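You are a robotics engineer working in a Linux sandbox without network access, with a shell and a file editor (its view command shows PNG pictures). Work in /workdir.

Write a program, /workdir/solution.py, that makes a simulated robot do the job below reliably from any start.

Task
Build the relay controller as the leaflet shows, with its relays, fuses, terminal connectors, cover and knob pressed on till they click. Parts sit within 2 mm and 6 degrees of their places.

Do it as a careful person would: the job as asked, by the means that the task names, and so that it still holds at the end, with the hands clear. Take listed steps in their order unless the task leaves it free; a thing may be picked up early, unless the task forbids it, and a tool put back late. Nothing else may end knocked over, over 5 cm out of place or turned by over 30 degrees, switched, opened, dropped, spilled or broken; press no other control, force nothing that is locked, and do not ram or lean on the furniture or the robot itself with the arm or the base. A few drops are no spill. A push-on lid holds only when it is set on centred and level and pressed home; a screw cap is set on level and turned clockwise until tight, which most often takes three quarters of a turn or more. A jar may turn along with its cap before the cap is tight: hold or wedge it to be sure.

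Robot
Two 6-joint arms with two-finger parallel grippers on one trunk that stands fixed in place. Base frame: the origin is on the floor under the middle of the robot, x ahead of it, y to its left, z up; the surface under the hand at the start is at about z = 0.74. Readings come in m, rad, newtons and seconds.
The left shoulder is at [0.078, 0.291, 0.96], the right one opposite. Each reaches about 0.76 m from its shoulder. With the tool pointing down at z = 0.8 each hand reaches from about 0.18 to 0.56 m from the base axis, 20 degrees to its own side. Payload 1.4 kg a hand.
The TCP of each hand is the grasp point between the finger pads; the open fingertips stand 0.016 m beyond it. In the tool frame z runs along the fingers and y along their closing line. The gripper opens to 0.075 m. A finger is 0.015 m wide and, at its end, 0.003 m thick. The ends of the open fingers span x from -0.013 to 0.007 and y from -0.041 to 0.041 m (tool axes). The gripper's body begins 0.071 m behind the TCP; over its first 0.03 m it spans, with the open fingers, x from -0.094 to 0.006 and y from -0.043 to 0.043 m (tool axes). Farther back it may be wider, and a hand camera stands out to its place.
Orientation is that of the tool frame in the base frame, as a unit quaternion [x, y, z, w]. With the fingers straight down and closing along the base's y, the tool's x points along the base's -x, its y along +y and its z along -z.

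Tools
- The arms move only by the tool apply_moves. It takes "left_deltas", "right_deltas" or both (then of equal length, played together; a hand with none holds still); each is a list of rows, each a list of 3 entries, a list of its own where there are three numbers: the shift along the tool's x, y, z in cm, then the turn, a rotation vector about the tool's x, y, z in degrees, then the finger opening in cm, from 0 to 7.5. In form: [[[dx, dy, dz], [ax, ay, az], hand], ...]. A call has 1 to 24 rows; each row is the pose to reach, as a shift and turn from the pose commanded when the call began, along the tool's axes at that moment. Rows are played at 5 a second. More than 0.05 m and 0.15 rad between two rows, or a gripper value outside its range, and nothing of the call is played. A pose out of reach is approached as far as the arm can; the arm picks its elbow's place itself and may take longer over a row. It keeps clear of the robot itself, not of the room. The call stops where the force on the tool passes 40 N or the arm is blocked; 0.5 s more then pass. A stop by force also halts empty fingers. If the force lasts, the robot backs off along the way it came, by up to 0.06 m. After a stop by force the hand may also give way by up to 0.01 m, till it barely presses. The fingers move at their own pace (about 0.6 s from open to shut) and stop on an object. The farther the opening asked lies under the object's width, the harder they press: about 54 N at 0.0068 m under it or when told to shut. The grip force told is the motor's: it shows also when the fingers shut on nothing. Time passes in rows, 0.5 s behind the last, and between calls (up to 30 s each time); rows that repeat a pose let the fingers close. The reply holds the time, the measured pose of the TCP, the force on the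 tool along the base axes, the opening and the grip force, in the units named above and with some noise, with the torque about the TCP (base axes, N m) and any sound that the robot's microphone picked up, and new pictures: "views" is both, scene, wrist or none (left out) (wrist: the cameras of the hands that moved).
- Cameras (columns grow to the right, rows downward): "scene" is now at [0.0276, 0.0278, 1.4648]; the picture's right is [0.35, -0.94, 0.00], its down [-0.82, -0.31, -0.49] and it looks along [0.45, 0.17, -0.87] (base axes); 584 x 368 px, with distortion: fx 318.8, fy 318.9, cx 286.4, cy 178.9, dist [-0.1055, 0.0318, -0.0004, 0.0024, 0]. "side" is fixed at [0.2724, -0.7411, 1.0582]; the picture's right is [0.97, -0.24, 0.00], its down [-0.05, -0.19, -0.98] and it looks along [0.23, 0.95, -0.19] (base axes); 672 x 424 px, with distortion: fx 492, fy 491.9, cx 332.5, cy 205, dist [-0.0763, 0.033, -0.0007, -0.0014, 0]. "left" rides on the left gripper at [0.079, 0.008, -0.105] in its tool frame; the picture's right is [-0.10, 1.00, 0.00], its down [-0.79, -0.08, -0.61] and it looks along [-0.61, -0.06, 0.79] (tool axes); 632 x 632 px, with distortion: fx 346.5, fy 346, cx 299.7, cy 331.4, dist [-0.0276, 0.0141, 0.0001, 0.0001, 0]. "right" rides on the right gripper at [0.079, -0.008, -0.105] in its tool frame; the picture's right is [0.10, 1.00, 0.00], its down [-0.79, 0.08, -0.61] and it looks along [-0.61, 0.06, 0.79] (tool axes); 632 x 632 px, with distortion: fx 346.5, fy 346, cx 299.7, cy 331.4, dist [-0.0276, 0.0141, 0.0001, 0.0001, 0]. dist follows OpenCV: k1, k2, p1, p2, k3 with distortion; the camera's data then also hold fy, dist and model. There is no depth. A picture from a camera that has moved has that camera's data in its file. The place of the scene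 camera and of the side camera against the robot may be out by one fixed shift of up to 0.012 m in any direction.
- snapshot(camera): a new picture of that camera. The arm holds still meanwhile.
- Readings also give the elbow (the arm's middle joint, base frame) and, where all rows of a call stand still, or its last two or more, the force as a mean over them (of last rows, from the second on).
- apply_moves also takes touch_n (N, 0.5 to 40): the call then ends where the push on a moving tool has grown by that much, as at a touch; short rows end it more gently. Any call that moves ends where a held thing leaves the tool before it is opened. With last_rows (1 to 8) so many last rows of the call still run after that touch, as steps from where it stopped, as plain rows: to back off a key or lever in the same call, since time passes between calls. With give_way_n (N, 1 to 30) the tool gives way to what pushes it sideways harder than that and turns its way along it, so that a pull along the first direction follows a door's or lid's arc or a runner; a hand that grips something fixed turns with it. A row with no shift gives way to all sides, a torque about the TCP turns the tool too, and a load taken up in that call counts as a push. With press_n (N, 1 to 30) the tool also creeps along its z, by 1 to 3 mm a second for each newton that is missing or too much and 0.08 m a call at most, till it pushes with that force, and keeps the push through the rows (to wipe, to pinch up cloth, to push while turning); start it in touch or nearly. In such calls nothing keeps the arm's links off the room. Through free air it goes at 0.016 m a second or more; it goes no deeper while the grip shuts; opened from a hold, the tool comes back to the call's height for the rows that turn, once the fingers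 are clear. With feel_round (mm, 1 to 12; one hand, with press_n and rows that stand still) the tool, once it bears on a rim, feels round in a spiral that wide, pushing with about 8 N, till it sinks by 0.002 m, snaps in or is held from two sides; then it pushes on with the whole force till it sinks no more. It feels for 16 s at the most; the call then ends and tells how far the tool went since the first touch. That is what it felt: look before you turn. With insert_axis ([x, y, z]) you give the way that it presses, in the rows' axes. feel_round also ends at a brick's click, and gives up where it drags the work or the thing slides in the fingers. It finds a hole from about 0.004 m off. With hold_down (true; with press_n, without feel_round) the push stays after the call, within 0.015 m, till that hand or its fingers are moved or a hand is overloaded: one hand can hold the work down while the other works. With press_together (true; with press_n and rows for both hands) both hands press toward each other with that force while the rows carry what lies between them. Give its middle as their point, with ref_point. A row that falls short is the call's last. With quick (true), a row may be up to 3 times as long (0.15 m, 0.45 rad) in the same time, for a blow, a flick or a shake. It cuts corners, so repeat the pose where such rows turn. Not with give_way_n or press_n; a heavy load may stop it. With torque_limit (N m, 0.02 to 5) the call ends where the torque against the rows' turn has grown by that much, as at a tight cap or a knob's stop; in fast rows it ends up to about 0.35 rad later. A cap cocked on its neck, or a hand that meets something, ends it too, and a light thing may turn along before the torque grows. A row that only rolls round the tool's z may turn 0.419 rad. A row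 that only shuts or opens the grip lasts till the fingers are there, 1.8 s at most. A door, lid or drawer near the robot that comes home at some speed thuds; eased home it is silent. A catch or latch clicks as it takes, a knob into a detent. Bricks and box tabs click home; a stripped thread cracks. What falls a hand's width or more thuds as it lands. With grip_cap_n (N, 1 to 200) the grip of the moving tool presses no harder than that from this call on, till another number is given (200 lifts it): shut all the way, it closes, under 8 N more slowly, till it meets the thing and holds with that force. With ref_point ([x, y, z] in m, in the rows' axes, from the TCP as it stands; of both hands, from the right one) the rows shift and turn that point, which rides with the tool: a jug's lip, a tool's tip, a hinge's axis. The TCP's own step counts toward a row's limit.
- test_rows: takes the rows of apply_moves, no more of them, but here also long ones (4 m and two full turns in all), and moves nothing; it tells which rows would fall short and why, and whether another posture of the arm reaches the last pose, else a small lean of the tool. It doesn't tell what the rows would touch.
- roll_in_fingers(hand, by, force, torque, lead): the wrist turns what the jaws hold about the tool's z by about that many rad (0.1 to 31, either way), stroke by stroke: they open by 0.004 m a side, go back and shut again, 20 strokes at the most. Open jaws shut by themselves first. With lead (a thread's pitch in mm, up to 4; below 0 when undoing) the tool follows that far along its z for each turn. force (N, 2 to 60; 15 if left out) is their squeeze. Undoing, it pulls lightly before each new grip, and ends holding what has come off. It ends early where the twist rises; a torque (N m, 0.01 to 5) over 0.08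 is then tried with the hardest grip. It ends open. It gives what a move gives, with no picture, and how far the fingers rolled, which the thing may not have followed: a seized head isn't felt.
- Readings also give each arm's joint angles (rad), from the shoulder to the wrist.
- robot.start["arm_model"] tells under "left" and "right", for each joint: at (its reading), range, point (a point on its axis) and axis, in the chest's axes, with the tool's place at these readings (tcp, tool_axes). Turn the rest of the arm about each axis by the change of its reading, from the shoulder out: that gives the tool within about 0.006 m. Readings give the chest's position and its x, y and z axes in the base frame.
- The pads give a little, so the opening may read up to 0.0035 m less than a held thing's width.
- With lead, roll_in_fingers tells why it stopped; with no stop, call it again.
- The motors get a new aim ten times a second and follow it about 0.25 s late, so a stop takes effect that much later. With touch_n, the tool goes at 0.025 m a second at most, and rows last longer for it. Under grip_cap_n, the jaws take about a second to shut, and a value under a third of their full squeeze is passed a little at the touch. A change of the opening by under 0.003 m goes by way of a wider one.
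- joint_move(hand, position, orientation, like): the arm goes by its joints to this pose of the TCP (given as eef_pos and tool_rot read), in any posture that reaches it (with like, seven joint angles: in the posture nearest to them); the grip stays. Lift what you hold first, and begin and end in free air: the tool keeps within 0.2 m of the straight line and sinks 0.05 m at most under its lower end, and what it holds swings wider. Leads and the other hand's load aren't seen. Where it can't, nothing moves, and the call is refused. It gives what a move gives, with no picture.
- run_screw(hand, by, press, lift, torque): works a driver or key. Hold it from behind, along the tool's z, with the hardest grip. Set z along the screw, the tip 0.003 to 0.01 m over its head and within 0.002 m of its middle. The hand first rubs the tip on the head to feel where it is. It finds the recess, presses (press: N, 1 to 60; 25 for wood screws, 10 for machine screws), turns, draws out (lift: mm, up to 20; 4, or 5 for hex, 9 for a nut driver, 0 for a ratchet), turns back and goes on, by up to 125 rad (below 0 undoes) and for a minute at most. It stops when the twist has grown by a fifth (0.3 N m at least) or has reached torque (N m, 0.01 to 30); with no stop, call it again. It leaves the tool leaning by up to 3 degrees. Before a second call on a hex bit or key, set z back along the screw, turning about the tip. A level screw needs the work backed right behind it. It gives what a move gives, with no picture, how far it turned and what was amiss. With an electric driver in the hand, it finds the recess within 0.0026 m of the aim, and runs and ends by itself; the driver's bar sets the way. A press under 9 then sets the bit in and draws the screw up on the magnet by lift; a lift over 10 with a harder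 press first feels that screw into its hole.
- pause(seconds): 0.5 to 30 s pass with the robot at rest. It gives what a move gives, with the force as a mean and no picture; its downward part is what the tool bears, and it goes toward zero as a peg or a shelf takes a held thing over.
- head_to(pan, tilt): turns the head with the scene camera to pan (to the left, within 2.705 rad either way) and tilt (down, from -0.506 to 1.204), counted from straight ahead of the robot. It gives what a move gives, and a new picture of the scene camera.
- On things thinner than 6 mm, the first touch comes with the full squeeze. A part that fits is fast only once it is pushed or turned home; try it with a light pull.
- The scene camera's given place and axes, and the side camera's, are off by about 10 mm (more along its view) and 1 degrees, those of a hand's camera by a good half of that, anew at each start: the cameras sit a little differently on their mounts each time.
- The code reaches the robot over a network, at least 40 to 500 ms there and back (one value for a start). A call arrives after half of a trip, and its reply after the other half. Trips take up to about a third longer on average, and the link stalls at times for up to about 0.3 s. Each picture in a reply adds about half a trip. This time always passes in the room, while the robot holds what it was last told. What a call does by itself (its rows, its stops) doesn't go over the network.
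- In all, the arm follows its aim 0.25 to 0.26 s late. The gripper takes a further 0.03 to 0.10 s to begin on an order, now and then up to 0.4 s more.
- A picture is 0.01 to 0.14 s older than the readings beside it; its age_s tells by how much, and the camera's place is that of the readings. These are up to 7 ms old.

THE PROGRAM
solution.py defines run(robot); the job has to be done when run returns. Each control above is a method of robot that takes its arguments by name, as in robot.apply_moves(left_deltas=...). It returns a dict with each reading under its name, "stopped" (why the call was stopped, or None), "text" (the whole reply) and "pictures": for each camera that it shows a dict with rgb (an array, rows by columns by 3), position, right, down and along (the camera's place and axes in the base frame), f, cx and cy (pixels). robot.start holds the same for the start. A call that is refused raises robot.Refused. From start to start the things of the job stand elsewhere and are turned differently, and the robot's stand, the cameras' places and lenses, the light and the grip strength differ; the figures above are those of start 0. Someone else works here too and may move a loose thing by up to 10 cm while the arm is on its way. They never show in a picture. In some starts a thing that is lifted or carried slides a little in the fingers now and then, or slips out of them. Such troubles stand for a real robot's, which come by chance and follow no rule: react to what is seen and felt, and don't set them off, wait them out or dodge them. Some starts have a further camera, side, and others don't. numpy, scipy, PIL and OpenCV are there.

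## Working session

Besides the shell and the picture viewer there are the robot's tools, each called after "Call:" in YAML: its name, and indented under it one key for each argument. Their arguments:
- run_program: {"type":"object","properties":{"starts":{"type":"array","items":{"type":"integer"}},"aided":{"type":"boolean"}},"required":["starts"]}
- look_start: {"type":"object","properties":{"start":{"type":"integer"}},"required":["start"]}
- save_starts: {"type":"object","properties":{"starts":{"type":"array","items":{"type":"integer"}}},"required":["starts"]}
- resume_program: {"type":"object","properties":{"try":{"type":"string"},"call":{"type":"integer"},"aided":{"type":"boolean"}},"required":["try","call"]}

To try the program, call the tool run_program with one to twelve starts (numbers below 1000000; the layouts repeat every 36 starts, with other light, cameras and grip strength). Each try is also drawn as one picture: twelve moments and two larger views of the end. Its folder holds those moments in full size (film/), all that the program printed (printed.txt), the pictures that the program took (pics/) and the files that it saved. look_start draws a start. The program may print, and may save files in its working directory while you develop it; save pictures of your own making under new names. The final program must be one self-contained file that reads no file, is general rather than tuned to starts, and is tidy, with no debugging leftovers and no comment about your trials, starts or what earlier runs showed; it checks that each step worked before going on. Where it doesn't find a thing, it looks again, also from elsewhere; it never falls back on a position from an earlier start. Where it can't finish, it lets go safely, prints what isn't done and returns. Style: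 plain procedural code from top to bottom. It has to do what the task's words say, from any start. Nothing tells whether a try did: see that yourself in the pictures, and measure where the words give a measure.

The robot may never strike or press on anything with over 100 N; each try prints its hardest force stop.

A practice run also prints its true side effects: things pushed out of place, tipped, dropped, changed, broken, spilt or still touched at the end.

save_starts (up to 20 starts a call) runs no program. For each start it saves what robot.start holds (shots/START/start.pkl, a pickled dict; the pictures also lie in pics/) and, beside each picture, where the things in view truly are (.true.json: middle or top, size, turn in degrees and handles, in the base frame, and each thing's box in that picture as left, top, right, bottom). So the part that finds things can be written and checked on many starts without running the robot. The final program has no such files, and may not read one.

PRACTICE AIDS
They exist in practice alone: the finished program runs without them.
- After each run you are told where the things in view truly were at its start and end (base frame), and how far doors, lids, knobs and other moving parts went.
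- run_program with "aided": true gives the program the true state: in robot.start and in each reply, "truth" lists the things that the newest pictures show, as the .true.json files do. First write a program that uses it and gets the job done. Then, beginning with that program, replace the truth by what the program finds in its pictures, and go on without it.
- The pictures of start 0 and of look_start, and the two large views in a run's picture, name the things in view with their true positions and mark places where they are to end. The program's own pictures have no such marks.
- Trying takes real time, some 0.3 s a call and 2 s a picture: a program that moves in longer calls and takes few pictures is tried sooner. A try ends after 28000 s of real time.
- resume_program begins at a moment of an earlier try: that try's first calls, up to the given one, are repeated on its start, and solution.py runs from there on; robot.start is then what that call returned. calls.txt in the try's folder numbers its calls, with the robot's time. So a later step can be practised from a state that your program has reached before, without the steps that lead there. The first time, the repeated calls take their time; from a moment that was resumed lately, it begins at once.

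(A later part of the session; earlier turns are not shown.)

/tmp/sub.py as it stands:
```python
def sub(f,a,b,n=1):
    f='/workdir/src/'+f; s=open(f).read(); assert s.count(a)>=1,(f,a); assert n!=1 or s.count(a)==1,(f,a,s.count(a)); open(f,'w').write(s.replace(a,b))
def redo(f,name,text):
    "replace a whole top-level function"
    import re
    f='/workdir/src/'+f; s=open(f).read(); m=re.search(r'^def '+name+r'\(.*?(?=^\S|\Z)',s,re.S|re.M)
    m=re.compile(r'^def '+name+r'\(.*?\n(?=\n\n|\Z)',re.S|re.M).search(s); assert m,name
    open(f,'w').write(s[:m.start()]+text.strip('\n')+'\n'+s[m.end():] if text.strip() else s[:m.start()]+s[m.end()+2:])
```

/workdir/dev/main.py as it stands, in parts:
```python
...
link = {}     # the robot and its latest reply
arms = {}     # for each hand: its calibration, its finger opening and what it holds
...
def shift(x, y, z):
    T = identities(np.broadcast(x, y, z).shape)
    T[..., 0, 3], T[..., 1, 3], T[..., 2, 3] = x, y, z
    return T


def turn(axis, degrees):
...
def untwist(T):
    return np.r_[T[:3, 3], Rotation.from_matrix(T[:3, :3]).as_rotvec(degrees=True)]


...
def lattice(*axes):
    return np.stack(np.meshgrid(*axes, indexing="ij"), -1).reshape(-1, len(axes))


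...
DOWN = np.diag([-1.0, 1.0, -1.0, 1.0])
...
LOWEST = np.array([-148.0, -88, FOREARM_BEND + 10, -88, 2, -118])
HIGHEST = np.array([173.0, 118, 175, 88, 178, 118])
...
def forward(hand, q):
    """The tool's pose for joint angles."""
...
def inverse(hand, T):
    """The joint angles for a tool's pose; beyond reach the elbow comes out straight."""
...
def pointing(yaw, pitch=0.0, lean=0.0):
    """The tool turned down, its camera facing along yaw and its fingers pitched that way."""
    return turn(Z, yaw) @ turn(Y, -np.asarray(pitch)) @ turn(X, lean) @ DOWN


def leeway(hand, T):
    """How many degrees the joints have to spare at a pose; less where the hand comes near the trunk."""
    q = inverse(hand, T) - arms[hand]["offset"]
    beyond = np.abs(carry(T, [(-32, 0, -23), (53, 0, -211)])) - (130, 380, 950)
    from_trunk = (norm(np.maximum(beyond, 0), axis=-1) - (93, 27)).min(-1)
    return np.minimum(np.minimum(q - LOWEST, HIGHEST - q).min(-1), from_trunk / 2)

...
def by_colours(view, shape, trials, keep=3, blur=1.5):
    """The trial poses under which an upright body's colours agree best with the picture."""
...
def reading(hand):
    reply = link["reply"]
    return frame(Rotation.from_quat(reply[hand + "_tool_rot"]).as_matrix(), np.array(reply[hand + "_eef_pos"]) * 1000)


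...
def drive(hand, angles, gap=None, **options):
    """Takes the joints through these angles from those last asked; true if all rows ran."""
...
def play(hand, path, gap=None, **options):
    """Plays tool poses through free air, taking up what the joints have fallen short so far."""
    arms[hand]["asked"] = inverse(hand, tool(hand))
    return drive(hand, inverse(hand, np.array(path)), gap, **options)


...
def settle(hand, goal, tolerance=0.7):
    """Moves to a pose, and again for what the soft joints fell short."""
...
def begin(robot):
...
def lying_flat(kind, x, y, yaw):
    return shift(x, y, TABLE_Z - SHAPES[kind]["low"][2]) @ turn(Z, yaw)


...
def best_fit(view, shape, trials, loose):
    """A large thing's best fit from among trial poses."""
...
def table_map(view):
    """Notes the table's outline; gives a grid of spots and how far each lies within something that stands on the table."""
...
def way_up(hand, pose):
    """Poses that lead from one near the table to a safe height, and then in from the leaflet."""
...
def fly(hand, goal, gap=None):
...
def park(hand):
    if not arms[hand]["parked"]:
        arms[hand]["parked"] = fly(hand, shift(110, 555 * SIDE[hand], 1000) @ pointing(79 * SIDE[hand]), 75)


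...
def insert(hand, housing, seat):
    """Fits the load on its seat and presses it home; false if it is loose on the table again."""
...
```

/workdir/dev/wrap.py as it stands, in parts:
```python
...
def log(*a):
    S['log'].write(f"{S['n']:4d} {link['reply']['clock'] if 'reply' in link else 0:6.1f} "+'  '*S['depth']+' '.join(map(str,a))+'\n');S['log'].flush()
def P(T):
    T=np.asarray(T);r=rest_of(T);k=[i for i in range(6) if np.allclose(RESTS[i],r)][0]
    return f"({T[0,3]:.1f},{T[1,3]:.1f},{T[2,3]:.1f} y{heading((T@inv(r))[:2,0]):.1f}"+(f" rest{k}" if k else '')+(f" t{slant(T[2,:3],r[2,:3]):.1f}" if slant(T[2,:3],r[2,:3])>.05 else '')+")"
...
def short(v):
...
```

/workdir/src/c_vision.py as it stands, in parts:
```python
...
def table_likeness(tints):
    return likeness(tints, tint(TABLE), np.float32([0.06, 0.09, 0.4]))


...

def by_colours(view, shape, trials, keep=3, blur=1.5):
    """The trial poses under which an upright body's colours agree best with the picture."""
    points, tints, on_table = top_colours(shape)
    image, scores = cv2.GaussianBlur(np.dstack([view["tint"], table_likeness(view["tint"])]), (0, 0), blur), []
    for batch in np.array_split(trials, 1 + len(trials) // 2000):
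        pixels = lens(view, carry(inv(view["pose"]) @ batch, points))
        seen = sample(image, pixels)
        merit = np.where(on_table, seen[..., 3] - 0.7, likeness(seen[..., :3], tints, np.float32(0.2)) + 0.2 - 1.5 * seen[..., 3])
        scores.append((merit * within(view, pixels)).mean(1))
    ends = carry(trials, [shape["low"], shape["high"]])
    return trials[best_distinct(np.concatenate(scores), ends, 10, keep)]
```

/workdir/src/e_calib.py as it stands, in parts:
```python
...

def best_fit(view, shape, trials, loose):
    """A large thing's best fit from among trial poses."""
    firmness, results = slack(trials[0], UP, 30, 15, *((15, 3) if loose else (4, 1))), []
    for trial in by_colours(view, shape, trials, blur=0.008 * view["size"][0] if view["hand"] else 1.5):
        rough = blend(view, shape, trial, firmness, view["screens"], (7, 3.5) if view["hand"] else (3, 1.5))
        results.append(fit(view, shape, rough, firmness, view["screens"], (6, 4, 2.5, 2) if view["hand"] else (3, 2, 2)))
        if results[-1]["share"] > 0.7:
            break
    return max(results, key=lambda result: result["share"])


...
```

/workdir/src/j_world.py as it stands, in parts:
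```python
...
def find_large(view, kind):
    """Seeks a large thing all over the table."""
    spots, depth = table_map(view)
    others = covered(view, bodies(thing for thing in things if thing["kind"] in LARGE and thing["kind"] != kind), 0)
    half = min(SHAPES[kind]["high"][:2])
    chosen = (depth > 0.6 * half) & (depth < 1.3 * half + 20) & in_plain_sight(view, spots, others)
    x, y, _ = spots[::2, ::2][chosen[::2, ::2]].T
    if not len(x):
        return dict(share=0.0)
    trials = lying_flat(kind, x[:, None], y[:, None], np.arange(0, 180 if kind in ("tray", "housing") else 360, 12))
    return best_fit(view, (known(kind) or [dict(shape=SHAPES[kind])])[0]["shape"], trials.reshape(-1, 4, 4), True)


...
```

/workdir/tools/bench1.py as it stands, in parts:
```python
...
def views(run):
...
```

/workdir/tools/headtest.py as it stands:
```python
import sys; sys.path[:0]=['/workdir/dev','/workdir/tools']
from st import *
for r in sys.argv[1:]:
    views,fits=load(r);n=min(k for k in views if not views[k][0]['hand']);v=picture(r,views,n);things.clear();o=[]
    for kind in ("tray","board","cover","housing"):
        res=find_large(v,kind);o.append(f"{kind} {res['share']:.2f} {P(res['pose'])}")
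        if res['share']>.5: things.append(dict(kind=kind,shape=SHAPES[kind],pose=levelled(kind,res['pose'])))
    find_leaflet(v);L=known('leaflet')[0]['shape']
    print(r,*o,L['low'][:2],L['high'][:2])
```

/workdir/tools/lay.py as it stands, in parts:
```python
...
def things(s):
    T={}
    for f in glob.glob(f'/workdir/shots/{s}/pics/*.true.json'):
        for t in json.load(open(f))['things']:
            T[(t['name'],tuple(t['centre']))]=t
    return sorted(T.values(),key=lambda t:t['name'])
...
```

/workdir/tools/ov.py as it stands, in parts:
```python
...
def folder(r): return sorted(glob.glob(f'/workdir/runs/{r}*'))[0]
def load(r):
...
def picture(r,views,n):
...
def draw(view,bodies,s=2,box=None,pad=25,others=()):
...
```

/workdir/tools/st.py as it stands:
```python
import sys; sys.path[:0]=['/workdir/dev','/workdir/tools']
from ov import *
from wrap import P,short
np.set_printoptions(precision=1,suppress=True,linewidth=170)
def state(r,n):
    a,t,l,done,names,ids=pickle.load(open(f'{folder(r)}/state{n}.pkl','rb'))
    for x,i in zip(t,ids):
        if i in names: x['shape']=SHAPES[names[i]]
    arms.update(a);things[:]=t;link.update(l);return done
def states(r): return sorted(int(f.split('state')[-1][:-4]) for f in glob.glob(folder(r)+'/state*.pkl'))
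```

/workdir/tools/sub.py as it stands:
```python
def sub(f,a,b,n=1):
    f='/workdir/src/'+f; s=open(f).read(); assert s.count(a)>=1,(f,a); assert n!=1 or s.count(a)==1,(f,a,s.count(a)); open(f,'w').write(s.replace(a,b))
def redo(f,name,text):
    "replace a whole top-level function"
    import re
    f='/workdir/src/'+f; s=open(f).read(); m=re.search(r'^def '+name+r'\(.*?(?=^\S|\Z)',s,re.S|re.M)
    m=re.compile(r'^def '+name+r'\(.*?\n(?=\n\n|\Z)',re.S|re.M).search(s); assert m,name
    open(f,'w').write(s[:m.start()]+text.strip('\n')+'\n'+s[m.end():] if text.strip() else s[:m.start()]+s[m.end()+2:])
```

```bash
cd /workdir && export OMP_NUM_THREADS=1 && cat > /tmp/t.py <<'E'
import sys; sys.path[:0]=['/workdir/dev','/workdir/tools']
from st import *
r='032_start178';views,fits=load(r);v=picture(r,views,5);things.clear()
spots,depth=table_map(v)
print(link['table'][:, :].shape)
m=(np.abs(spots[...,0]-283)<50)&(np.abs(spots[...,1]-220)<30)
i=np.nonzero(m);print(spots[i[0].min():i[0].max(),0,0]);print(depth[i[0].min():i[0].max(),i[1].min():i[1].max()].T.round())
x,y,yaw=lattice(np.arange(250,320,6),np.arange(190,250,6),np.arange(0,360,12)).T
tr=lying_flat('cover',x,y,yaw)
for t in by_colours(v,SHAPES['cover'],tr): print(P(t))
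b=best_fit(v,SHAPES['cover'],tr,True);print(short(b))
cv2.imwrite('v.png',draw(v,[(SHAPES['cover'],b['pose'])],4,pad=40))
E
python /tmp/t.py
```

```text
(21, 3)
[238. 244. 250. 256. 262. 268. 274. 280. 286. 292. 298. 304. 310. 316. 322.]
[[ 0.  0.  0.  0.  0.  6. 11. 17. 23. 29. 34. 34. 28. 22. 16.]
 [ 0.  0.  6.  6.  6.  8. 14. 20. 25. 31. 37. 31. 25. 20. 14.]
 [ 0.  0. 11. 11. 11. 14. 16. 22. 28. 34. 34. 29. 23. 17. 11.]
 [ 0.  0. 17. 17. 17. 20. 22. 25. 30. 36. 34. 29. 23. 17. 11.]
 [ 0.  0. 23. 23. 23. 25. 28. 30. 33. 39. 34. 28. 22. 16. 11.]
 [ 0.  0. 29. 29. 29. 31. 34. 36. 39. 37. 31. 25. 20. 14.  8.]
 [ 0.  0. 34. 34. 34. 37. 39. 42. 40. 34. 29. 23. 17. 11.  6.]
 [ 0.  0. 40. 40. 40. 43. 45. 45. 39. 34. 28. 22. 16. 11.  6.]
 [ 0.  0. 46. 46. 46. 48. 48. 43. 37. 31. 25. 20. 14.  8.  6.]]
(286.0,214.0,740.0 y108.0)
(286.0,202.0,740.0 y108.0)
(286.0,214.0,740.0 y96.0)
share 0.91 (296.2,221.0,715.5 y107.4 t1.6)
```

View /workdir/v.png

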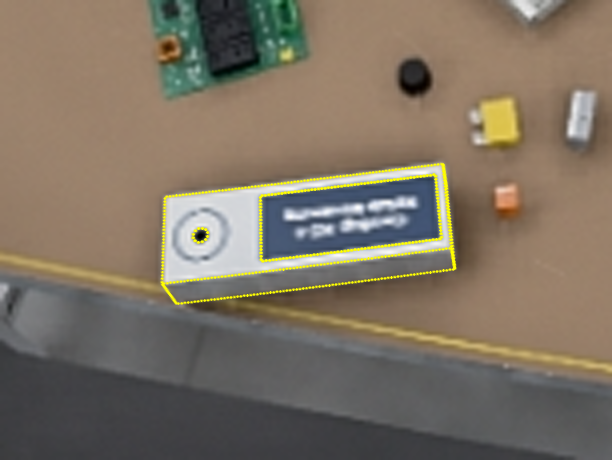

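```bash
cd /workdir && export OMP_NUM_THREADS=1 && python - <<'E'
import sys;sys.path.insert(0,'tools')
from sub import *
sub('c_vision.py','def by_colours(view, shape, trials, keep=3, blur=1.5):','def by_colours(view, shape, trials, apart, keep):')
sub('c_vision.py','''    image, scores = cv2.GaussianBlur(np.dstack([view["tint"], table_likeness(view["tint"])]), (0, 0), blur), []''',
'''    blur = 0.008 * view["size"][0] if view["hand"] else 1.5
    image, scores = cv2.GaussianBlur(np.dstack([view["tint"], table_likeness(view["tint"])]), (0, 0), blur), []''')
sub('c_vision.py','ends, 10, keep)]','ends, apart, keep)]')
sub('e_calib.py','def best_fit(view, shape, trials, loose):','def best_fit(view, shape, trials, loose, apart=10, keep=3):')
sub('e_calib.py','by_colours(view, shape, trials, blur=0.008 * view["size"][0] if view["hand"] else 1.5)','by_colours(view, shape, trials, apart, keep)')
sub('j_world.py','trials.reshape(-1, 4, 4), True)','trials.reshape(-1, 4, 4), True, 25, 12)')
E
./build.sh; time python tools/headtest.py 032_start{178,144,148,163,171} 031_start{108,112,137}
```

```text
032_start178 tray 0.98 (439.3,-150.6,718.1 y89.6 t0.7) board 0.80 (467.8,339.4,722.1 y28.3 t0.1) cover 0.91 (296.3,221.1,715.4 y107.4 t1.7) housing 0.67 (572.3,103.0,715.3 y142.3 t2.2) [ 682. -156.] [910. 342.]
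032_start144 tray 0.87 (487.2,-185.7,765.7 y90.7 t1.2) board 0.79 (427.1,350.2,769.2 y-97.5 t1.4) cover 0.98 (716.7,291.0,780.4 y170.4 t0.7) housing 0.61 (637.5,79.4,770.6 y91.0 t2.8) [ 712. -294.] [994. 216.]
032_start148 tray 0.98 (454.1,-51.5,732.9 y89.7 t1.3) board 0.83 (345.5,423.6,736.0 y-178.7 t1.4) cover 0.98 (418.6,200.5,739.5 y-177.9 t3.3) housing 0.75 (544.0,318.2,730.4 y-3.5 t1.9) [706. 102.] [916. 594.]
032_start163 tray 0.99 (504.3,-117.8,753.7 y90.4 t0.9) board 0.77 (500.8,486.4,746.0 y-90.4 t0.6) cover 0.98 (662.8,348.5,747.2 y72.9 t1.4) housing 0.71 (542.7,151.7,748.2 y90.7 t1.3) [760.  18.] [994. 528.]
032_start171 tray 0.98 (369.3,-58.7,764.2 y90.2 t1.5) board 0.72 (322.1,599.2,754.6 y-68.4 t0.9) cover 0.98 (409.2,440.7,762.6 y6.6 t1.7) housing 0.64 (299.1,202.2,748.5 y-5.3 t5.8) [670.  -6.] [892. 522.]
031_start108 tray 0.94 (487.6,-178.7,732.7 y90.9 t1.9) board 0.73 (426.2,357.9,746.7 y-97.4 t1.6) cover 0.98 (717.4,299.5,755.2 y170.6 t0.6) housing 0.59 (636.7,87.4,743.5 y91.6 t3.4) [ 712. -276.] [982. 234.]
031_start112 tray 0.99 (476.2,-39.6,761.0 y91.6 t1.0) board 0.72 (355.0,433.5,755.0 y-177.1 t1.1) cover 0.96 (435.0,213.0,760.6 y-176.0 t0.6) housing 0.65 (553.0,329.9,762.1 y-1.6 t0.9) [754. 132.] [988. 660.]
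031_start137 tray 0.94 (414.2,-187.5,737.9 y90.0 t0.4) board 0.73 (340.8,446.9,744.4 y-113.8 t0.6) cover 0.98 (474.0,375.1,745.0 y-94.1 t1.3) housing 0.63 (430.0,116.3,734.2 y82.0 t2.5) [ 634. -150.] [898. 366.]
real	0m20.650s
user	0m19.895s
sys	0m0.715s
```

```bash
cd /workdir && export OMP_NUM_THREADS=1 && python tools/lg.py 032_start148 474 484 -v | cut -c1-220; python tools/lg.py 032_start148 544 553 -v | cut -c1-220; grep -n "^ *54[6-8]" runs/032_start148/calls.txt | cut -c1-600
```

```text
476 fit view476 tray 0.75 (474.2,-59.0,739.7 y88.2 t0.1) [-1.8 -1.6 -0.3 -0.1  0.1  0. ]
476 notice view476 -> [<tray (474.2,-59.0,740.0 y88.2)> <green connector (703.3,-44.7,740.0 y0.0)>]
476 identify view476 green connector 0.86 (705.7,-43.7,738.0 y-47.7 t0.9) ['10.80', '10.56', '10.31']
476 = True
476 = <green connector (705.4,-43.7,740.0 y-47.7)>
476 plan <green connector (705.4,-43.7,740.0 y-47.7)> -> [right w23 grip[-40.6 -40.6 -83.2]@[  0.  -11.8  26.4] ->(379.0,106.0,740.0 y-30.0) cost 93 goal None margins [ 6 10]]
476 take <green connector (705.4,-43.7,740.0 y-47.7)>
480 refit view480 green connector 0.66 (714.0,-40.2,740.4 y-47.1 t0.1) [ 3.1  8.8  0.4 -0.  -0.1  0.5]
481 !! {'stopped': 'stopped in row 4 (right hand): the force on the tool passed its limit at 40 N (the readings are from after the stop); the commanded pose is now the measured one'} [ 6.1  3.2 
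481 = False
481 locate green connector
481 inspect <green connector (705.4,-43.7,740.0 y-47.7)> 0

545 notice view545 -> [<green connector (589.9,-242.6,740.0 y0.0)> <grey connector (493.0,-169.3,740.0 y0.0)>]
545 identify view545 green connector 0.81 (592.4,-243.4,736.5 y-14.6 t1.1) ['11.25', '11.25', '10.64']
545 = True
545 = <green connector (592.1,-243.2,740.0 y-14.6)>
545 plan <green connector (592.1,-243.2,740.0 y-14.6)> -> [right w23 grip[ 0.  0. 90.]@[-0.   0.7 29. ] ->(343.0,22.0,740.0 y60.0) cost 69 goal None margins [10 10]]
545 take <green connector (592.1,-243.2,740.0 y-14.6)>
549 refit view549 green connector 0.00 (592.1,-243.2,740.0 y-14.6) [0. 0. 0. 0. 0. 0.]
551 refit view551 green connector 0.01 (591.9,-244.2,740.5 y-14.6) [ 0.  -1.   0.5  0.   0.   0. ]
551 = False
551 locate green connector
551 inspect <green connector (592.1,-243.2,740.0 y-14.6)> 0
552 !! {'stopped': 'stopped in row 1 (right hand): the arm was blocked; the commanded pose is now the measured one'} [ 6.6 -0.3  0.5]

546:546 1034.3 s apply_moves
547:547 1036.9 s apply_moves
548:548 1039.5 s apply_moves
```

```bash
cd /workdir && export OMP_NUM_THREADS=1 && cat > /tmp/t.py <<'E'
import sys; sys.path[:0]=['/workdir/dev','/workdir/tools']
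from st import *
r='032_start148';views,fits=load(r);s=[x for x in states(r) if x<545][-1];state(r,s);print(s,arms['right']['offset'])
for n in(476,480,545,549,551):
    v=views[n][0];print(n,v['stated'],v['tool'][:3,3],v['tool'][:3,2]*10,leeway('right',v['tool']))
goal=shift(592.1,-243.2,740)@turn(Z,-14.6)@shift(0,.7,29)@DOWN@turn(Z,90)
for h in(0,25,40,60,69): print(h,inverse('right',shift(0,0,h)@goal),leeway('right',shift(0,0,h)@goal))
for p in way_up('right',goal): print(p[:3,3],inverse('right',p))
E
python /tmp/t.py; python - <<'E'
import json,glob
for f in sorted(glob.glob('/workdir/runs/032_start148/pics/*_right.json'))[-14:]:
    d=json.load(open(f));print(f[-16:],d.get('position'),d.get('along'))
E
```

```text
541 [-1.1  0.7 -0.1  3.4  1.2  0.5]
476 [23.1 34.2 84.  19.5 88.6 -0.3] [ 550.3 -100.5  895.2] [ 5.7  2.4 -7.8] 60.22931477191784
480 [ 19.5  81.2  27.7  17.9  72.5 -14.9] [697.  -49.3 784.6] [ 6.   5.  -6.3] 3.9764773008136096
545 [ 7.7 43.6 77.  30.7 88.8  0.6] [ 561.9 -240.9  836.2] [ 4.1  0.5 -9.1] 53.26129862493357
549 [  3.7  69.7  37.1  69.9  91.3 107.3] [ 589.  -241.4  790.1] [ -0.1  -0.4 -10. ] 10.650723527822038
551 [  3.5  72.6  28.8  70.1  91.4 107.3] [ 615.4 -241.5  803.4] [  0.8  -0.4 -10. ] 5.037211178867437
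0 [  1.6  72.1  38.9  69.   90.  106.2] 12.298340774196731
25 [  1.6  70.9  35.6  73.5  90.  106.2] 11.932593339192767
40 [  1.6  70.7  32.5  76.8  90.  106.2] 8.883027865455578
60 [  1.6  71.6  26.2  82.2  90.  106.2] 2.5120384592256144
69 [  1.6  73.2  21.   85.8  90.  106.2] -2.6629567052636816
[ 588.3 -243.   838. ] [  1.6  68.9  29.6  81.5  90.  106.2]
[ 580.3 -243.8  838. ] [  1.5  64.   39.2  76.8  90.  106.1]
s/527_right.json [0.4423, -0.1444, 0.9322] [0.8712, 0.4588, -0.1746]
s/531_right.json [0.6105, -0.1251, 0.7973] [0.6987, 0.7141, 0.0434]
s/537_right.json [0.4473, -0.1447, 0.9288] [0.875, 0.4515, -0.1746]
s/541_right.json [0.5979, -0.1275, 0.806] [0.701, 0.7119, 0.0425]
s/548_right.json [0.3452, -0.0087, 0.7993] [0.4366, 0.8985, 0.0436]
s/599_right.json [0.4571, -0.2519, 0.8998] [0.8957, 0.19, -0.402]
s/603_right.json [0.608, -0.1458, 0.902] [-0.0415, -0.6193, -0.784]
s/605_right.json [0.6247, -0.146, 0.9172] [0.0288, -0.6157, -0.7875]
s/609_right.json [0.4171, -0.2625, 1.0383] [0.7624, 0.1732, -0.6235]
s/611_right.json [0.4576, -0.2994, 0.9253] [0.8039, 0.093, -0.5874]
s/615_right.json [0.5375, -0.4418, 0.8028] [0.211, 0.9716, -0.1067]
s/624_right.json [0.3098, -0.0109, 0.935] [0.0926, -0.01, -0.9957]
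s/645_right.json [0.2681, 0.0001, 0.8706] [0.7212, -0.2668, -0.6394]
s/652_right.json [0.3462, -0.2548, 0.8768] [-0.0367, 0.7612, -0.6475]
```

```bash
cd /workdir && cat > solution.py <<'E'
import sys; sys.path.insert(0,'/workdir/dev')
import wrap
from main import *
def show(tag,goal):
    h='right';r=link['reply'];q=np.degrees(np.delete(r[h+'_joint angles'],2))
    print(tag,'err',untwist(inv(shift(*goal[:3,3]))@reading(h)@inv(goal)@shift(*goal[:3,3])),'q',q,'want',inverse(h,goal)[1:4],'F',np.array(r[h+'_force']),[k for k in r if 'reach' in k],r['stopped'] or '')
def then(robot):
    h='right'
    park('left')
    g=lambda x,z=900:shift(x,-243,z)@turn(Z,-14.6)@DOWN@turn(Z,90)
    fly(h,g(500));settle(h,g(500));show(500,g(500))
    arms[h]['asked']=inverse(h,g(500))
    for x in range(520,590,6):
        drive(h,inverse(h,np.array([g(x)]*3)));show(x,g(x))
    play(h,[g(520)]*3);settle(h,g(520));show('back',g(520))
    arms[h]['asked']=inverse(h,g(520))
    for x in (550,560,565):
        drive(h,inverse(h,np.array([g(x)]*3)));show(x,g(x))
        drive(h,inverse(h,np.array([g(520)]*3)));show('back',g(520))
def run(robot): wrap.run(robot,then=then)
E
```

```text
(no output)
```

Call:
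run_program:
  starts: [148]

```text
start 148: the program ran to its end; ended at 40 s after 31 calls; force stops 0; side effects: none; picture: runs/033_start148/film.png
truly, at the start (base frame, m): grey controller housing middle [0.569, 0.32, 0.751], turned -4.0 degrees; green controller board middle [0.369, 0.426, 0.768], turned -179.0 degrees; blue plug-in relay middle [0.411, 0.105, 0.756], turned -170.0 degrees; blue plug-in relay middle [0.315, -0.015, 0.756], turned -141.0 degrees; blue plug-in relay middle [0.531, 0.078, 0.747], turned -67.0 degrees; blue plug-in relay middle [0.64, 0.137, 0.756], turned 106.0 degrees; yellow blade fuse middle [0.347, -0.223, 0.744], turned 122.0 degrees; red blade fuse middle [0.612, 0.061, 0.744], turned -104.0 degrees; green terminal connector middle [0.708, -0.029, 0.752], turned -45.0 degrees; green terminal connector middle [0.601, -0.229, 0.752], turned -13.0 degrees; green terminal connector middle [0.486, 0.146, 0.752], turned 74.0 degrees; orange terminal connector middle [0.33, 0.209, 0.752], turned 128.0 degrees; grey terminal connector middle [0.318, 0.073, 0.752], turned 117.0 degrees; grey controller cover middle [0.447, 0.205, 0.758], turned -178.0 degrees; black knob middle [0.603, 0.483, 0.748], turned 6.0 degrees; white parts tray middle [0.48, -0.05, 0.746], turned -90.0 degrees
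truly, at the end (base frame, m): grey controller housing middle [0.569, 0.32, 0.751], turned -4.0 degrees; green controller board middle [0.369, 0.426, 0.768], turned -179.0 degrees; blue plug-in relay middle [0.411, 0.105, 0.756], turned -170.0 degrees; blue plug-in relay middle [0.315, -0.015, 0.756], turned -141.0 degrees; blue plug-in relay middle [0.531, 0.078, 0.747], turned -67.0 degrees; blue plug-in relay middle [0.64, 0.137, 0.756], turned 106.0 degrees; yellow blade fuse middle [0.347, -0.223, 0.744], turned 122.0 degrees; red blade fuse middle [0.612, 0.061, 0.744], turned -104.0 degrees; green terminal connector middle [0.708, -0.029, 0.752], turned -45.0 degrees; green terminal connector middle [0.601, -0.229, 0.752], turned -13.0 degrees; green terminal connector middle [0.486, 0.146, 0.752], turned 74.0 degrees; orange terminal connector middle [0.33, 0.209, 0.752], turned 128.0 degrees; grey terminal connector middle [0.318, 0.073, 0.752], turned 117.0 degrees; grey controller cover middle [0.447, 0.205, 0.758], turned -178.0 degrees; black knob middle [0.603, 0.483, 0.748], turned 6.0 degrees; white parts tray middle [0.48, -0.05, 0.746], turned -90.0 degrees
 want [42.2 65.  72.8] F [-2.1  0.1 -0.8] [] 
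526 err [ 2.   0.8  5.4  0.2 -1.3 -0.1] q [  1.9  42.9  62.8  73.   89.9 106.6] want [43.9 62.1 74. ] F [-1.2  0.3 -0.9] [] 
532 err [ 2.8  1.1  4.9  0.2 -1.3 -0.1] q [  1.9  44.9  59.4  74.5  89.9 106.5] want [45.7 59.  75.4] F [-2.3 -0.4 -0.1] [] 
538 err [ 2.5  1.   3.7  0.2 -1.2 -0.1] q [  1.8  46.8  56.2  75.7  89.9 106.5] want [47.6 55.6 76.8] F [-4.  -0.6 -1.5] [] 
544 err [ 3.3  1.2  4.1  0.1 -1.1 -0.1] q [  1.8  49.2  51.9  77.8  89.9 106.5] want [49.6 52.  78.4] F [-6.5  0.1 -0.9] [] 
550 err [ 4.4  0.9  4.   0.2 -1.3 -0.1] q [  1.8  51.4  48.1  79.2  89.9 106.5] want [51.8 48.  80.2] F [-1.7  0.  -0.4] [] 
556 err [ 5.5  0.9  5.4  0.2 -1.7 -0.1] q [  1.8  53.7  43.4  81.2  89.9 106.5] want [54.2 43.5 82.2] F [-2.1  1.2 -0.8] [] 
562 err [19.4  1.4  4.5  0.3 -4.9 -0.1] q [  1.7  56.8  38.3  80.1  89.9 106.5] want [57.1 38.2 84.7] F [-5.3  0.8 -1.7] [] 
568 err [37.4  2.4  7.   0.4 -9.4 -0.1] q [  1.8  59.8  32.6  78.1  89.9 106.5] want [60.6 31.4 87.9] F [-6.7 -0.2 -2.9] [] 
574 err [ 40.6   2.2  13.2   0.4 -11.4  -0.1] q [  1.7  60.4  30.5  77.5  89.9 106.4] want [67.  18.8 94.1] F [-9.3  0.4 -3.5] ['right hand out of reach, approached as far as the arm can'] 
580 err [27.8  2.7  7.2  0.5 -9.8 -0.2] q [  1.8  60.5  31.4  78.4  89.8 106.5] want [69.7 13.8 96.5] F [ 1.6  0.9 -1. ] ['right hand out of reach, approached as far as the arm can'] 
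586 err [ 8.6  2.1 -1.2  0.4 -6.5 -0.1] q [  1.8  59.7  34.3  79.5  89.9 106.5] want [70.  13.8 96.3] F [ 3.   0.1 -0.8] ['right hand out of reach, approached as far as the arm can'] 
back err [-2.4  0.5 -5.5 -0.   1.   0.1] q [  1.9  42.8  65.2  72.9  90.  106.4] want [42.2 65.  72.8] F [4.  0.4 0.8] [] 
550 err [ 1.1  0.4 -1.1 -0.  -0.2 -0. ] q [  1.8  51.9  48.2  79.7  90.  106.3] want [51.8 48.  80.2] F [-6.2 -0.4 -1. ] [] 
back err [ 1.5 -0.3 -0.3  0.   0.3  0.1] q [  1.8  43.   63.8  73.5  90.  106.4] want [42.2 65.  72.8] F [3.5 0.6 0.9] [] 
560 err [ 3.1 -0.5 -6.1 -0.  -0.9  0.1] q [  1.6  55.5  42.8  80.9  90.  106.2] want [56.1 40.1 83.8] F [-6.5  0.5 -2.6] [] 
back err [ 1.8 -0.1  0.6 -0.   0.3  0.1] q [  1.8  43.   63.5  73.8  90.  106.3] want [42.2 65.  72.8] F [6.  0.6 1.9] [] 
565 err [21.7  0.9  6.8  0.2 -6.1  0. ] q [  1.7  57.1  37.3  79.5  90.  106.2] want [58.7 35.1 86.2] F [-9.2 -0.4 -4. ] [] 
back err [-7.3 -0.3 -6.5 -0.1  2.   0.1] q [  1.8  42.7  65.7  73.6  90.  106.3] want [42.2 65.  72.8] F [ 5.9 -0.6  0.3] [] 
calls 31 clock 39.8 cpu 1
```

```bash
cd /workdir && cat > solution.py <<'E'
import sys; sys.path.insert(0,'/workdir/dev')
import wrap
from main import *
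def then(robot):
    h='right'
    park('left')
    def series(tag,qs):
        print(tag)
        g=forward(h,np.array(qs[0],float));fly(h,g);settle(h,g,2);arms[h]['asked']=np.array(qs[0],float)
        for q in qs[1:]:
            ok=drive(h,np.array([q]*3,float));r=link['reply'];got=np.degrees(np.delete(r[h+'_joint angles'],2))
            print(q[1:4],(got-q)[1:4],np.array(r[h+'_force'])[[0,2]],'' if ok else 'X',end=' | ')
            if not ok: break
        print()
    series('q3 small, q4 40',[(2,55,q3,40,90,0) for q3 in(60,50,44,40,36,32,28,24,28,36,44)])
    series('q4 large, q3 70, roll 0',[(2,25,70,q4,90,0) for q4 in(70,78,81,84,87,89,84,78)])
    series('q4 large, q3 70, roll 106',[(2,25,70,q4,90,106) for q4 in(70,78,81,84,87,89,84,78)])
    series('q4 large, q3 40, roll 0',[(2,52,40,q4,90,0) for q4 in(70,78,81,84,87,89,84,78)])
    series('q4 large, q3 70, roll -90',[(2,25,70,q4,90,-90) for q4 in(70,78,81,84,87,89,84,78)])
def run(robot): wrap.run(robot,then=then)
E
```

```text
(no output)
```

Call:
run_program:
  starts: [148]

```text
start 148: the program ran to its end; ended at 72 s after 49 calls; force stops 1, the hardest at 40 N; side effects: none; picture: runs/034_start148/film.png
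truly, at the start (base frame, m): grey controller housing middle [0.569, 0.32, 0.751], turned -4.0 degrees; green controller board middle [0.369, 0.426, 0.768], turned -179.0 degrees; blue plug-in relay middle [0.411, 0.105, 0.756], turned -170.0 degrees; blue plug-in relay middle [0.315, -0.015, 0.756], turned -141.0 degrees; blue plug-in relay middle [0.531, 0.078, 0.747], turned -67.0 degrees; blue plug-in relay middle [0.64, 0.137, 0.756], turned 106.0 degrees; yellow blade fuse middle [0.347, -0.223, 0.744], turned 122.0 degrees; red blade fuse middle [0.612, 0.061, 0.744], turned -104.0 degrees; green terminal connector middle [0.708, -0.029, 0.752], turned -45.0 degrees; green terminal connector middle [0.601, -0.229, 0.752], turned -13.0 degrees; green terminal connector middle [0.486, 0.146, 0.752], turned 74.0 degrees; orange terminal connector middle [0.33, 0.209, 0.752], turned 128.0 degrees; grey terminal connector middle [0.318, 0.073, 0.752], turned 117.0 degrees; grey controller cover middle [0.447, 0.205, 0.758], turned -178.0 degrees; black knob middle [0.603, 0.483, 0.748], turned 6.0 degrees; white parts tray middle [0.48, -0.05, 0.746], turned -90.0 degrees
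truly, at the end (base frame, m): grey controller housing middle [0.569, 0.32, 0.751], turned -4.0 degrees; green controller board middle [0.369, 0.426, 0.768], turned -179.0 degrees; blue plug-in relay middle [0.411, 0.105, 0.756], turned -170.0 degrees; blue plug-in relay middle [0.315, -0.015, 0.756], turned -141.0 degrees; blue plug-in relay middle [0.531, 0.078, 0.747], turned -67.0 degrees; blue plug-in relay middle [0.64, 0.137, 0.756], turned 106.0 degrees; yellow blade fuse middle [0.347, -0.223, 0.744], turned 122.0 degrees; red blade fuse middle [0.612, 0.061, 0.744], turned -104.0 degrees; green terminal connector middle [0.708, -0.029, 0.752], turned -45.0 degrees; green terminal connector middle [0.601, -0.229, 0.752], turned -13.0 degrees; green terminal connector middle [0.486, 0.146, 0.752], turned 74.0 degrees; orange terminal connector middle [0.33, 0.209, 0.752], turned 128.0 degrees; grey terminal connector middle [0.318, 0.073, 0.752], turned 117.0 degrees; grey controller cover middle [0.447, 0.205, 0.758], turned -178.0 degrees; black knob middle [0.603, 0.483, 0.748], turned 6.0 degrees; white parts tray middle [0.48, -0.05, 0.746], turned -90.0 degrees
q3 small, q4 40
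(55, 50, 40) [ 1.4 -3.4  1.9] [-3.8 -0.4]  | (55, 44, 40) [ 0.9 -2.1  1.4] [-2.3  0.1]  | (55, 40, 40) [ 1.1 -2.   1.8] [-2.7 -1.1]  | (55, 36, 40) [ 1.3 -3.1  1.9] [-6.4 -2.2]  | (55, 32, 40) [ 2.  -4.   1.9] [-3.3 -0.6]  | (55, 28, 40) [ 2.2 -2.   1.8] [7.3 1.9]  | (55, 24, 40) [2.2 4.8 2.1] [-19.9 -10.8]  | (55, 28, 40) [ 4.6 -0.7  4.1] [4.  1.3] X | 
q4 large, q3 70, roll 0
(25, 70, 78) [ 0.2 -0.3  0.1] [1.3 0. ]  | (25, 70, 81) [ 0.2 -0.2 -0.1] [1.  0.2]  | (25, 70, 84) [ 0.2 -0.2 -0.1] [0.2 0.5]  | (25, 70, 87) [ 0.2 -0.2 -1.6] [ 0.3 -0.3]  | (25, 70, 89) [-0.   0.6 -3.5] [-3.9 -3.5] X | 
q4 large, q3 70, roll 106
(25, 70, 78) [ 0.1  0.5 -0.4] [-4.  -3.1]  | (25, 70, 81) [ 0.1 -0.2  0. ] [-0.1 -0.6]  | (25, 70, 84) [ 0.1  0.1 -0.3] [ 1.1 -0.8]  | (25, 70, 87) [ 0.1 -0.1 -1.7] [ 0.  -0.5]  | (25, 70, 89) [-0.2  0.7 -3.6] [0.6 0.2] X | 
q4 large, q3 40, roll 0
(52, 40, 78) [ 0.3 -0.   0.1] [-3.7 -2.1]  | (52, 40, 81) [ 0.8 -1.  -0.5] [-2.4 -1. ]  | (52, 40, 84) [ 0.7 -0.2 -2.9] [ 1.9 -0.1]  | (52, 40, 87) [ 0.4  0.3 -5.9] [-3.  -1.8]  | (52, 40, 89) [-0.3  2.2 -7.4] [-7.4 -2.8]  | (52, 40, 84) [ 0.   0.3 -3. ] [-2.8 -1.9]  | (52, 40, 78) [ 0.2 -0.4  0.6] [-1.1  0.1]  | 
q4 large, q3 70, roll -90
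(25, 70, 78) [-0.3  0.7 -1.2] [ 0.9 -0.1]  | (25, 70, 81) [-0.6  1.  -0.9] [-4.2 -2.6]  | (25, 70, 84) [-0.7  1.4 -1.5] [1.1 0. ]  | (25, 70, 87) [-0.8  1.4 -1.7] [1.8 0.2]  | (25, 70, 89) [-0.8  1.5 -3.5] [ 0.6 -0.6]  | (25, 70, 84) [-0.8  1.2 -0.8] [0.2 0.5]  | (25, 70, 78) [-0.8  1.2 -0.7] [1.7 0.1]  | 
calls 49 clock 71.8 cpu 1
```

```bash
cd /workdir && grep -h "robot's body\|out of reach\|blocked\|REFUSED" runs/03[012]_*/log.txt | cut -c1-230 | head -30; grep -l "robot's body" runs/03[012]_*/log.txt
```

```text
  63  124.4       !! {'left hand out of reach, approached as far as the arm can': "row 6 (row 6: the arm would meet the robot's body; short by 0.008 m and 0.035 rad)"} [1.5 0.2 0.4]
 436  839.7       !! {'left hand out of reach, approached as far as the arm can': "row 1 (row 1: the arm would meet the robot's body; short by 0.005 m and 0.017 rad)"} [ 1.2 -1.  -1.2]
 437  840.6       !! {'left hand out of reach, approached as far as the arm can': "row 1 (row 1: the arm would meet the robot's body; short by 0.013 m and 0.052 rad)"} [ 1.8 -0.6 -0.8]
 438  842.0       !! {'left hand out of reach, approached as far as the arm can': "row 1 (row 1: the arm would meet the robot's body; short by 0.014 m and 0.052 rad)"} [ 1.8 -1.8 -0.3]
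 439  843.0       !! {'left hand out of reach, approached as far as the arm can': "row 1 (row 1: the arm would meet the robot's body; short by 0.013 m and 0.052 rad)"} [ 3.2  0.5 -1. ]
 440  843.8       !! {'left hand out of reach, approached as far as the arm can': "row 1 (row 1: the arm would meet the robot's body; short by 0.015 m and 0.052 rad)"} [ 2.5 -0.8 -0.6]
 442  844.7       !! {'left hand out of reach, approached as far as the arm can': "row 1 (row 1: the arm would meet the robot's body; short by 0.026 m and 0.087 rad)"} [-0.1  0.6 -0.9]
 443  852.5       !! {'left hand out of reach, approached as far as the arm can': "row 1 (row 1: the arm would meet the robot's body; short by 0.036 m and 0.07 rad)"} [ 3.  -1.1 -0.4]
 408  813.5       REFUSED apply_moves row 1 steps farther than a row can; nothing moved
 409  813.5   REFUSED apply_moves row 1 steps farther than a row can; nothing moved
 552 1042.4       !! {'stopped': 'stopped in row 1 (right hand): the arm was blocked; the commanded pose is now the measured one'} [ 6.6 -0.3  0.5]
 573 1085.6     !! {'right hand out of reach, approached as far as the arm can': "row 3 (row 3: the arm would meet the robot's body; short by 0.003 m and 0.0 rad)"} [ 0.7 -0.2  0.6]
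  68  155.1       !! {'left hand out of reach, approached as far as the arm can': "row 7 (row 7: the arm would meet the robot's body; short by 0.004 m and 0.017 rad)"} [ 1.5  0.3 -0.4]
  69  158.2       !! {'left hand out of reach, approached as far as the arm can': "row 2 (row 2: the arm would meet the robot's body; short by 0.024 m and 0.0 rad)"} [0.5 0.2 0.6]
 352  776.3       !! {'left hand out of reach, approached as far as the arm can': "row 10 (row 10: the arm would meet the robot's body; short by 0.016 m and 0.105 rad)"} [ 0.1 -0.1  0. ]
 279  514.3     !! {'right hand out of reach, approached as far as the arm can': "row 9 (row 9: the arm would meet the robot's body; short by 0.006 m and 0.0 rad)"} [-0.1 -2.2  1.2]
 281  516.6     !! {'right hand out of reach, approached as far as the arm can': "row 2 (row 2: the arm would meet the robot's body; short by 0.006 m and 0.0 rad)"} [ 0.2 -0.1  0.3]
 286  523.3     !! {'right hand out of reach, approached as far as the arm can': "row 4 (row 4: the arm would meet the robot's body; short by 0.003 m and 0.0 rad)"} [ 1.  -0.4 -0.2]
runs/031_start118/log.txt
runs/031_start139/log.txt
runs/032_start148/log.txt
runs/032_start154/log.txt
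runs/032_start171/log.txt
```

```bash
cd /workdir && export OMP_NUM_THREADS=1 && cat > /tmp/t.py <<'E'
import sys; sys.path[:0]=['/workdir/dev','/workdir/tools']
from st import *
import re
for r,ns in (('031_start118',[63]),('031_start139',[436]),('032_start148',[573]),('032_start154',[68,352]),('032_start171',[279,286])):
    views,fits=load(r);L=open(folder(r)+'/log.txt').read().split('\n');Mv={int(l.split()[0]):l for l in open(folder(r)+'/moves.txt')}
    for n in ns:
        state(r,[x for x in states(r) if x<n][-1])
        print(r,n,Mv[n][:95]);print('   ',[l[12:].strip()[:200] for l in L if ' plan ' in l and int(l.split()[0])<=n][-1])
        print('   ',[l[12:].strip()[:60] for l in L if re.match(r'\s*\d+\s+[\d.]+\s+(take|put|engage|approach|inspect|press|push)',l) and int(l.split()[0])<n][-1])
        for k in (max(k for k in views if k<n),min(k for k in views if k>n)):
            v=views[k][0]
            if v['hand']: print('    view',k,v['hand'],v['stated'],v['tool'][:3,3],round(leeway(v['hand'],v['tool']),1))
E
python /tmp/t.py; ls dev tools
```

```text
031_start118 63 63 127.1 left rows 7 F[1.5 0.2 0.4] gap 74.9 pos [228.3 357.4 903.1] {'left hand out of reach, 
    plan <knob (443.1,314.1,740.0 y28.0)> -> [left w22 grip[  0.   0. -45.]@[-0.5 -0.5 21. ] ->(307.0,226.0,740.0 y-60.0) cost 33 goal 166 margins [10 10]]
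    inspect <board (282.4,378.0,741.6 y75.2)> 0
    view 62 left [ 18.9   8.4 112.8  49.4  87.8  -4.1] [347.  193.7 900.7] 38.6
    view 65 left [-21.8  -7.1 117.5  72.3  87.6  -4.3] [241.3 367.1 952.2] 15.7
031_start139 436 436 840.6 left rows 2 F[ 1.2 -1.  -1.2] gap 9.1 pos [272.1 281.  843.4] {'left hand out of reac
    plan <yellow fuse (412.0,658.9,744.0 y149.2 rest1)> -> [left w29 grip[-66.    0.  167.5]@[-11.1  -0.   28.3] ->(419.0,259.2,751.6 y-101.0) cost 51 goal 1 margins [10  6]]
    inspect <red fuse (267.7,273.9,740.0 y0.0)> 0
    view 434 left [ 14.8   0.3 136.9  30.5  91.9  -0.2] [291.8 238.5 838.7] 38.1
    view 441 left [  6.4  -9.  144.8  28.9  91.9   0.3] [271.5 275.5 841.2] 30.2
032_start148 573 573 1086.8 right rows 4 F[ 0.7 -0.2  0.6] gap 22.2 pos [320.  -17.8 772. ] {'right hand out of 
    plan <green connector (559.9,-295.0,747.0 y-16.6 rest3)> -> [right w23 grip[ 33.6  33.6 -85.4]@[-0.   8.2 30.8] ->(331.0,-38.0,740.0 y60.0) cost 86 goal None margins [10 10]]
    put right (331.0,-38.0,740.0 y60.0) 10
    view 569 right [ 69.4  43.3 106.5  32.3 132.7 -78.9] [325.5 -29.  803.9] 34.4
    view 581 left [49.6 37.9 85.3 45.4 87.7  3.8] [324.6 -35.7 839. ] 42.6
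032_start154 68 68 158.2 left rows 10 F[ 1.5  0.3 -0.4] gap 75.1 pos [227.6 364.8 894.3] {'left hand out of rea
    plan <knob (443.5,313.6,740.0 y74.6)> -> [left w22 grip[  0.   0. 150.]@[ 0.6  0.3 21. ] ->(307.0,226.0,740.0 y120.0) cost 33 goal 136 margins [10 10]]
    inspect <board (283.1,379.0,741.6 y75.1)> 0
    view 67 left [ 18.4  10.4 112.2  47.8  87.5  -4.8] [354.9 193.2 893.7] 40.2
    view 73 right [72.1 53.3 59.2 28.1 87.9 -2.2] [252.6 263.9 860.4] 16.6
032_start154 352 352 779.1 left rows 13 F[ 0.1 -0.1  0. ] gap 74.8 pos [221.3 266.7 845.9] {'left hand out of re
    plan <relay (270.0,176.0,740.0 y-120.3)> -> [left w29 grip[0. 0. 0.]@[-0.7  0.  38.8] ->(392.3,164.6,751.6 y64.2) cost 37 goal 0 margins [10  6]]
    inspect <yellow fuse (199.1,272.4,740.0 y0.0)> 0
    view 350 left [ 12.   30.1 105.5  47.7  85.9  74.1] [392.3 170.  816.4] 40.3
    view 356 right [ 67.7  53.6  45.7  62.9  70.  -48.4] [247.4 192.4 892.8] 8.0
032_start171 279 279 516.6 right rows 10 F[-0.1 -2.2  1.2] gap 27.8 pos [310.2 133.9 799.9] {'right hand out of 
    plan <yellow fuse (517.7,-90.6,744.4 y75.8 rest2)> -> [right w29 grip[ 0. 43.  0.]@[10.7  0.  28.3] ->(331.0,118.0,740.0 y180.0) cost 87 goal None margins [10 10]]
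    put right (331.0,118.0,740.0 y180.0) 10
    view 272 right [ 13.3  44.9  95.6  11.7  45.9 -50.6] [ 508.9 -117.1  775.4] 43.9
    view 280 right [  75.6   50.4   92.2   21.2  127.4 -107.5] [318.1 119.9 803.9] 10.5
032_start171 286 286 524.6 right rows 4 F[ 1.  -0.4 -0.2] gap 27.8 pos [310.  133.9 799.9] {'right hand out of r
    plan <yellow fuse (517.7,-90.6,744.4 y75.8 rest2)> -> [right w29 grip[ 0. 43.  0.]@[10.7  0.  28.3] ->(331.0,118.0,740.0 y180.0) cost 87 goal None margins [10 10]]
    put right (331.0,118.0,740.0 y180.0) 10
    view 280 right [  75.6   50.4   92.2   21.2  127.4 -107.5] [318.1 119.9 803.9] 10.5
    view 293 left [ 31.8  16.5 116.7  37.3  87.5  -0.6] [326.1 115.1 844.1] 50.7
dev:
__pycache__
dbg.py
kin.py
main.py
mod0.py
mv.py
vis.py
wrap.py

tools:
b1.py
b2.py
b3.py
bench1.py
bench2.py
c1.py
c2.py
dims.py
f1.py
headtest.py
lay.py
lg.py
mont.py
ov.py
plantest.py
s1.py
st.py
sub.py
surveytest.py
t1.py
z.py
```

```bash
cd /workdir
cat > solution.py <<'E'
import sys,re,pickle; sys.path.insert(0,'/workdir/dev')
from main import *
def run(robot):
    begin(robot);h='left';park('right');fly(h,shift(400,250,900)@pointing(-8));here=reading(h);rng=np.random.default_rng(0);out=[]
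    def test(P):
        rows=[];
        for T in P:
            s=untwist(inv(here)@T);rows.append([(s[:3]/10).tolist(),s[3:].tolist(),7.5])
        try: return robot.test_rows(left_deltas=rows)['text']
        except robot.Refused as e: return 'REFUSED '+str(e)
    while len(out)<450:
        b=rng.uniform(-88,50);z=rng.uniform(755,930);A=pointing(rng.uniform(-180,180),rng.choice([0,0,0,12,25,45,52,-12,-43]))
        line=lambda r:shift(60,300,z)@turn(Z,b)@shift(r,0,0)@A
        R=np.arange(520,100,-9.);q=inverse(h,line(R));ok=((q>LOWEST+[0,0,10,5,5,3])&(q<HIGHEST-[0,0,3,9,5,3])).all(1)
        if ok.sum()<12: continue
        R=R[ok.argmax():];ok=ok[ok.argmax():];R=R[:(~np.r_[ok,False]).argmax()][-24:]
        t=test(line(R));out.append((line(R),t))
        if len(out)<4: print(t)
    pickle.dump(out,open('probe.pkl','wb'))
E
```

```text
(no output)
```

Call:
run_program:
  starts: [148]

```text
start 148: the program ran to its end; ended at 42 s after 452 calls; force stops 0; side effects: none; picture: runs/035_start148/film.png
truly, at the start (base frame, m): grey controller housing middle [0.569, 0.32, 0.751], turned -4.0 degrees; green controller board middle [0.369, 0.426, 0.768], turned -179.0 degrees; blue plug-in relay middle [0.411, 0.105, 0.756], turned -170.0 degrees; blue plug-in relay middle [0.315, -0.015, 0.756], turned -141.0 degrees; blue plug-in relay middle [0.531, 0.078, 0.747], turned -67.0 degrees; blue plug-in relay middle [0.64, 0.137, 0.756], turned 106.0 degrees; yellow blade fuse middle [0.347, -0.223, 0.744], turned 122.0 degrees; red blade fuse middle [0.612, 0.061, 0.744], turned -104.0 degrees; green terminal connector middle [0.708, -0.029, 0.752], turned -45.0 degrees; green terminal connector middle [0.601, -0.229, 0.752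], turned -13.0 degrees; green terminal connector middle [0.486, 0.146, 0.752], turned 74.0 degrees; orange terminal connector middle [0.33, 0.209, 0.752], turned 128.0 degrees; grey terminal connector middle [0.318, 0.073, 0.752], turned 117.0 degrees; grey controller cover middle [0.447, 0.205, 0.758], turned -178.0 degrees; black knob middle [0.603, 0.483, 0.748], turned 6.0 degrees; white parts tray middle [0.48, -0.05, 0.746], turned -90.0 degrees
truly, at the end (base frame, m): grey controller housing middle [0.569, 0.32, 0.751], turned -4.0 degrees; green controller board middle [0.369, 0.426, 0.768], turned -179.0 degrees; blue plug-in relay middle [0.411, 0.105, 0.756], turned -170.0 degrees; blue plug-in relay middle [0.315, -0.015, 0.756], turned -141.0 degrees; blue plug-in relay middle [0.531, 0.078, 0.747], turned -67.0 degrees; blue plug-in relay middle [0.64, 0.137, 0.756], turned 106.0 degrees; yellow blade fuse middle [0.347, -0.223, 0.744], turned 122.0 degrees; red blade fuse middle [0.612, 0.061, 0.744], turned -104.0 degrees; green terminal connector middle [0.708, -0.029, 0.752], turned -45.0 degrees; green terminal connector middle [0.601, -0.229, 0.752], turned -13.0 degrees; green terminal connector middle [0.486, 0.146, 0.752], turned 74.0 degrees; orange terminal connector middle [0.33, 0.209, 0.752], turned 128.0 degrees; grey terminal connector middle [0.318, 0.073, 0.752], turned 117.0 degrees; grey controller cover middle [0.447, 0.205, 0.758], turned -178.0 degrees; black knob middle [0.603, 0.483, 0.748], turned 6.0 degrees; white parts tray middle [0.48, -0.05, 0.746], turned -90.0 degrees
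every row is in reach
left hand would fall short: row 1, 2, 3, 4, 5, 6, 7, 8, 9, 10, 11, 12, 13, 14, 15, 16, 17, 18, 19, 20, 21, 22, 23, 24 (row 1: the arm would meet the robot's body; short by 0.025 m and 0.017 rad; no clear posture reaches the last pose from here)
every row is in reach
```

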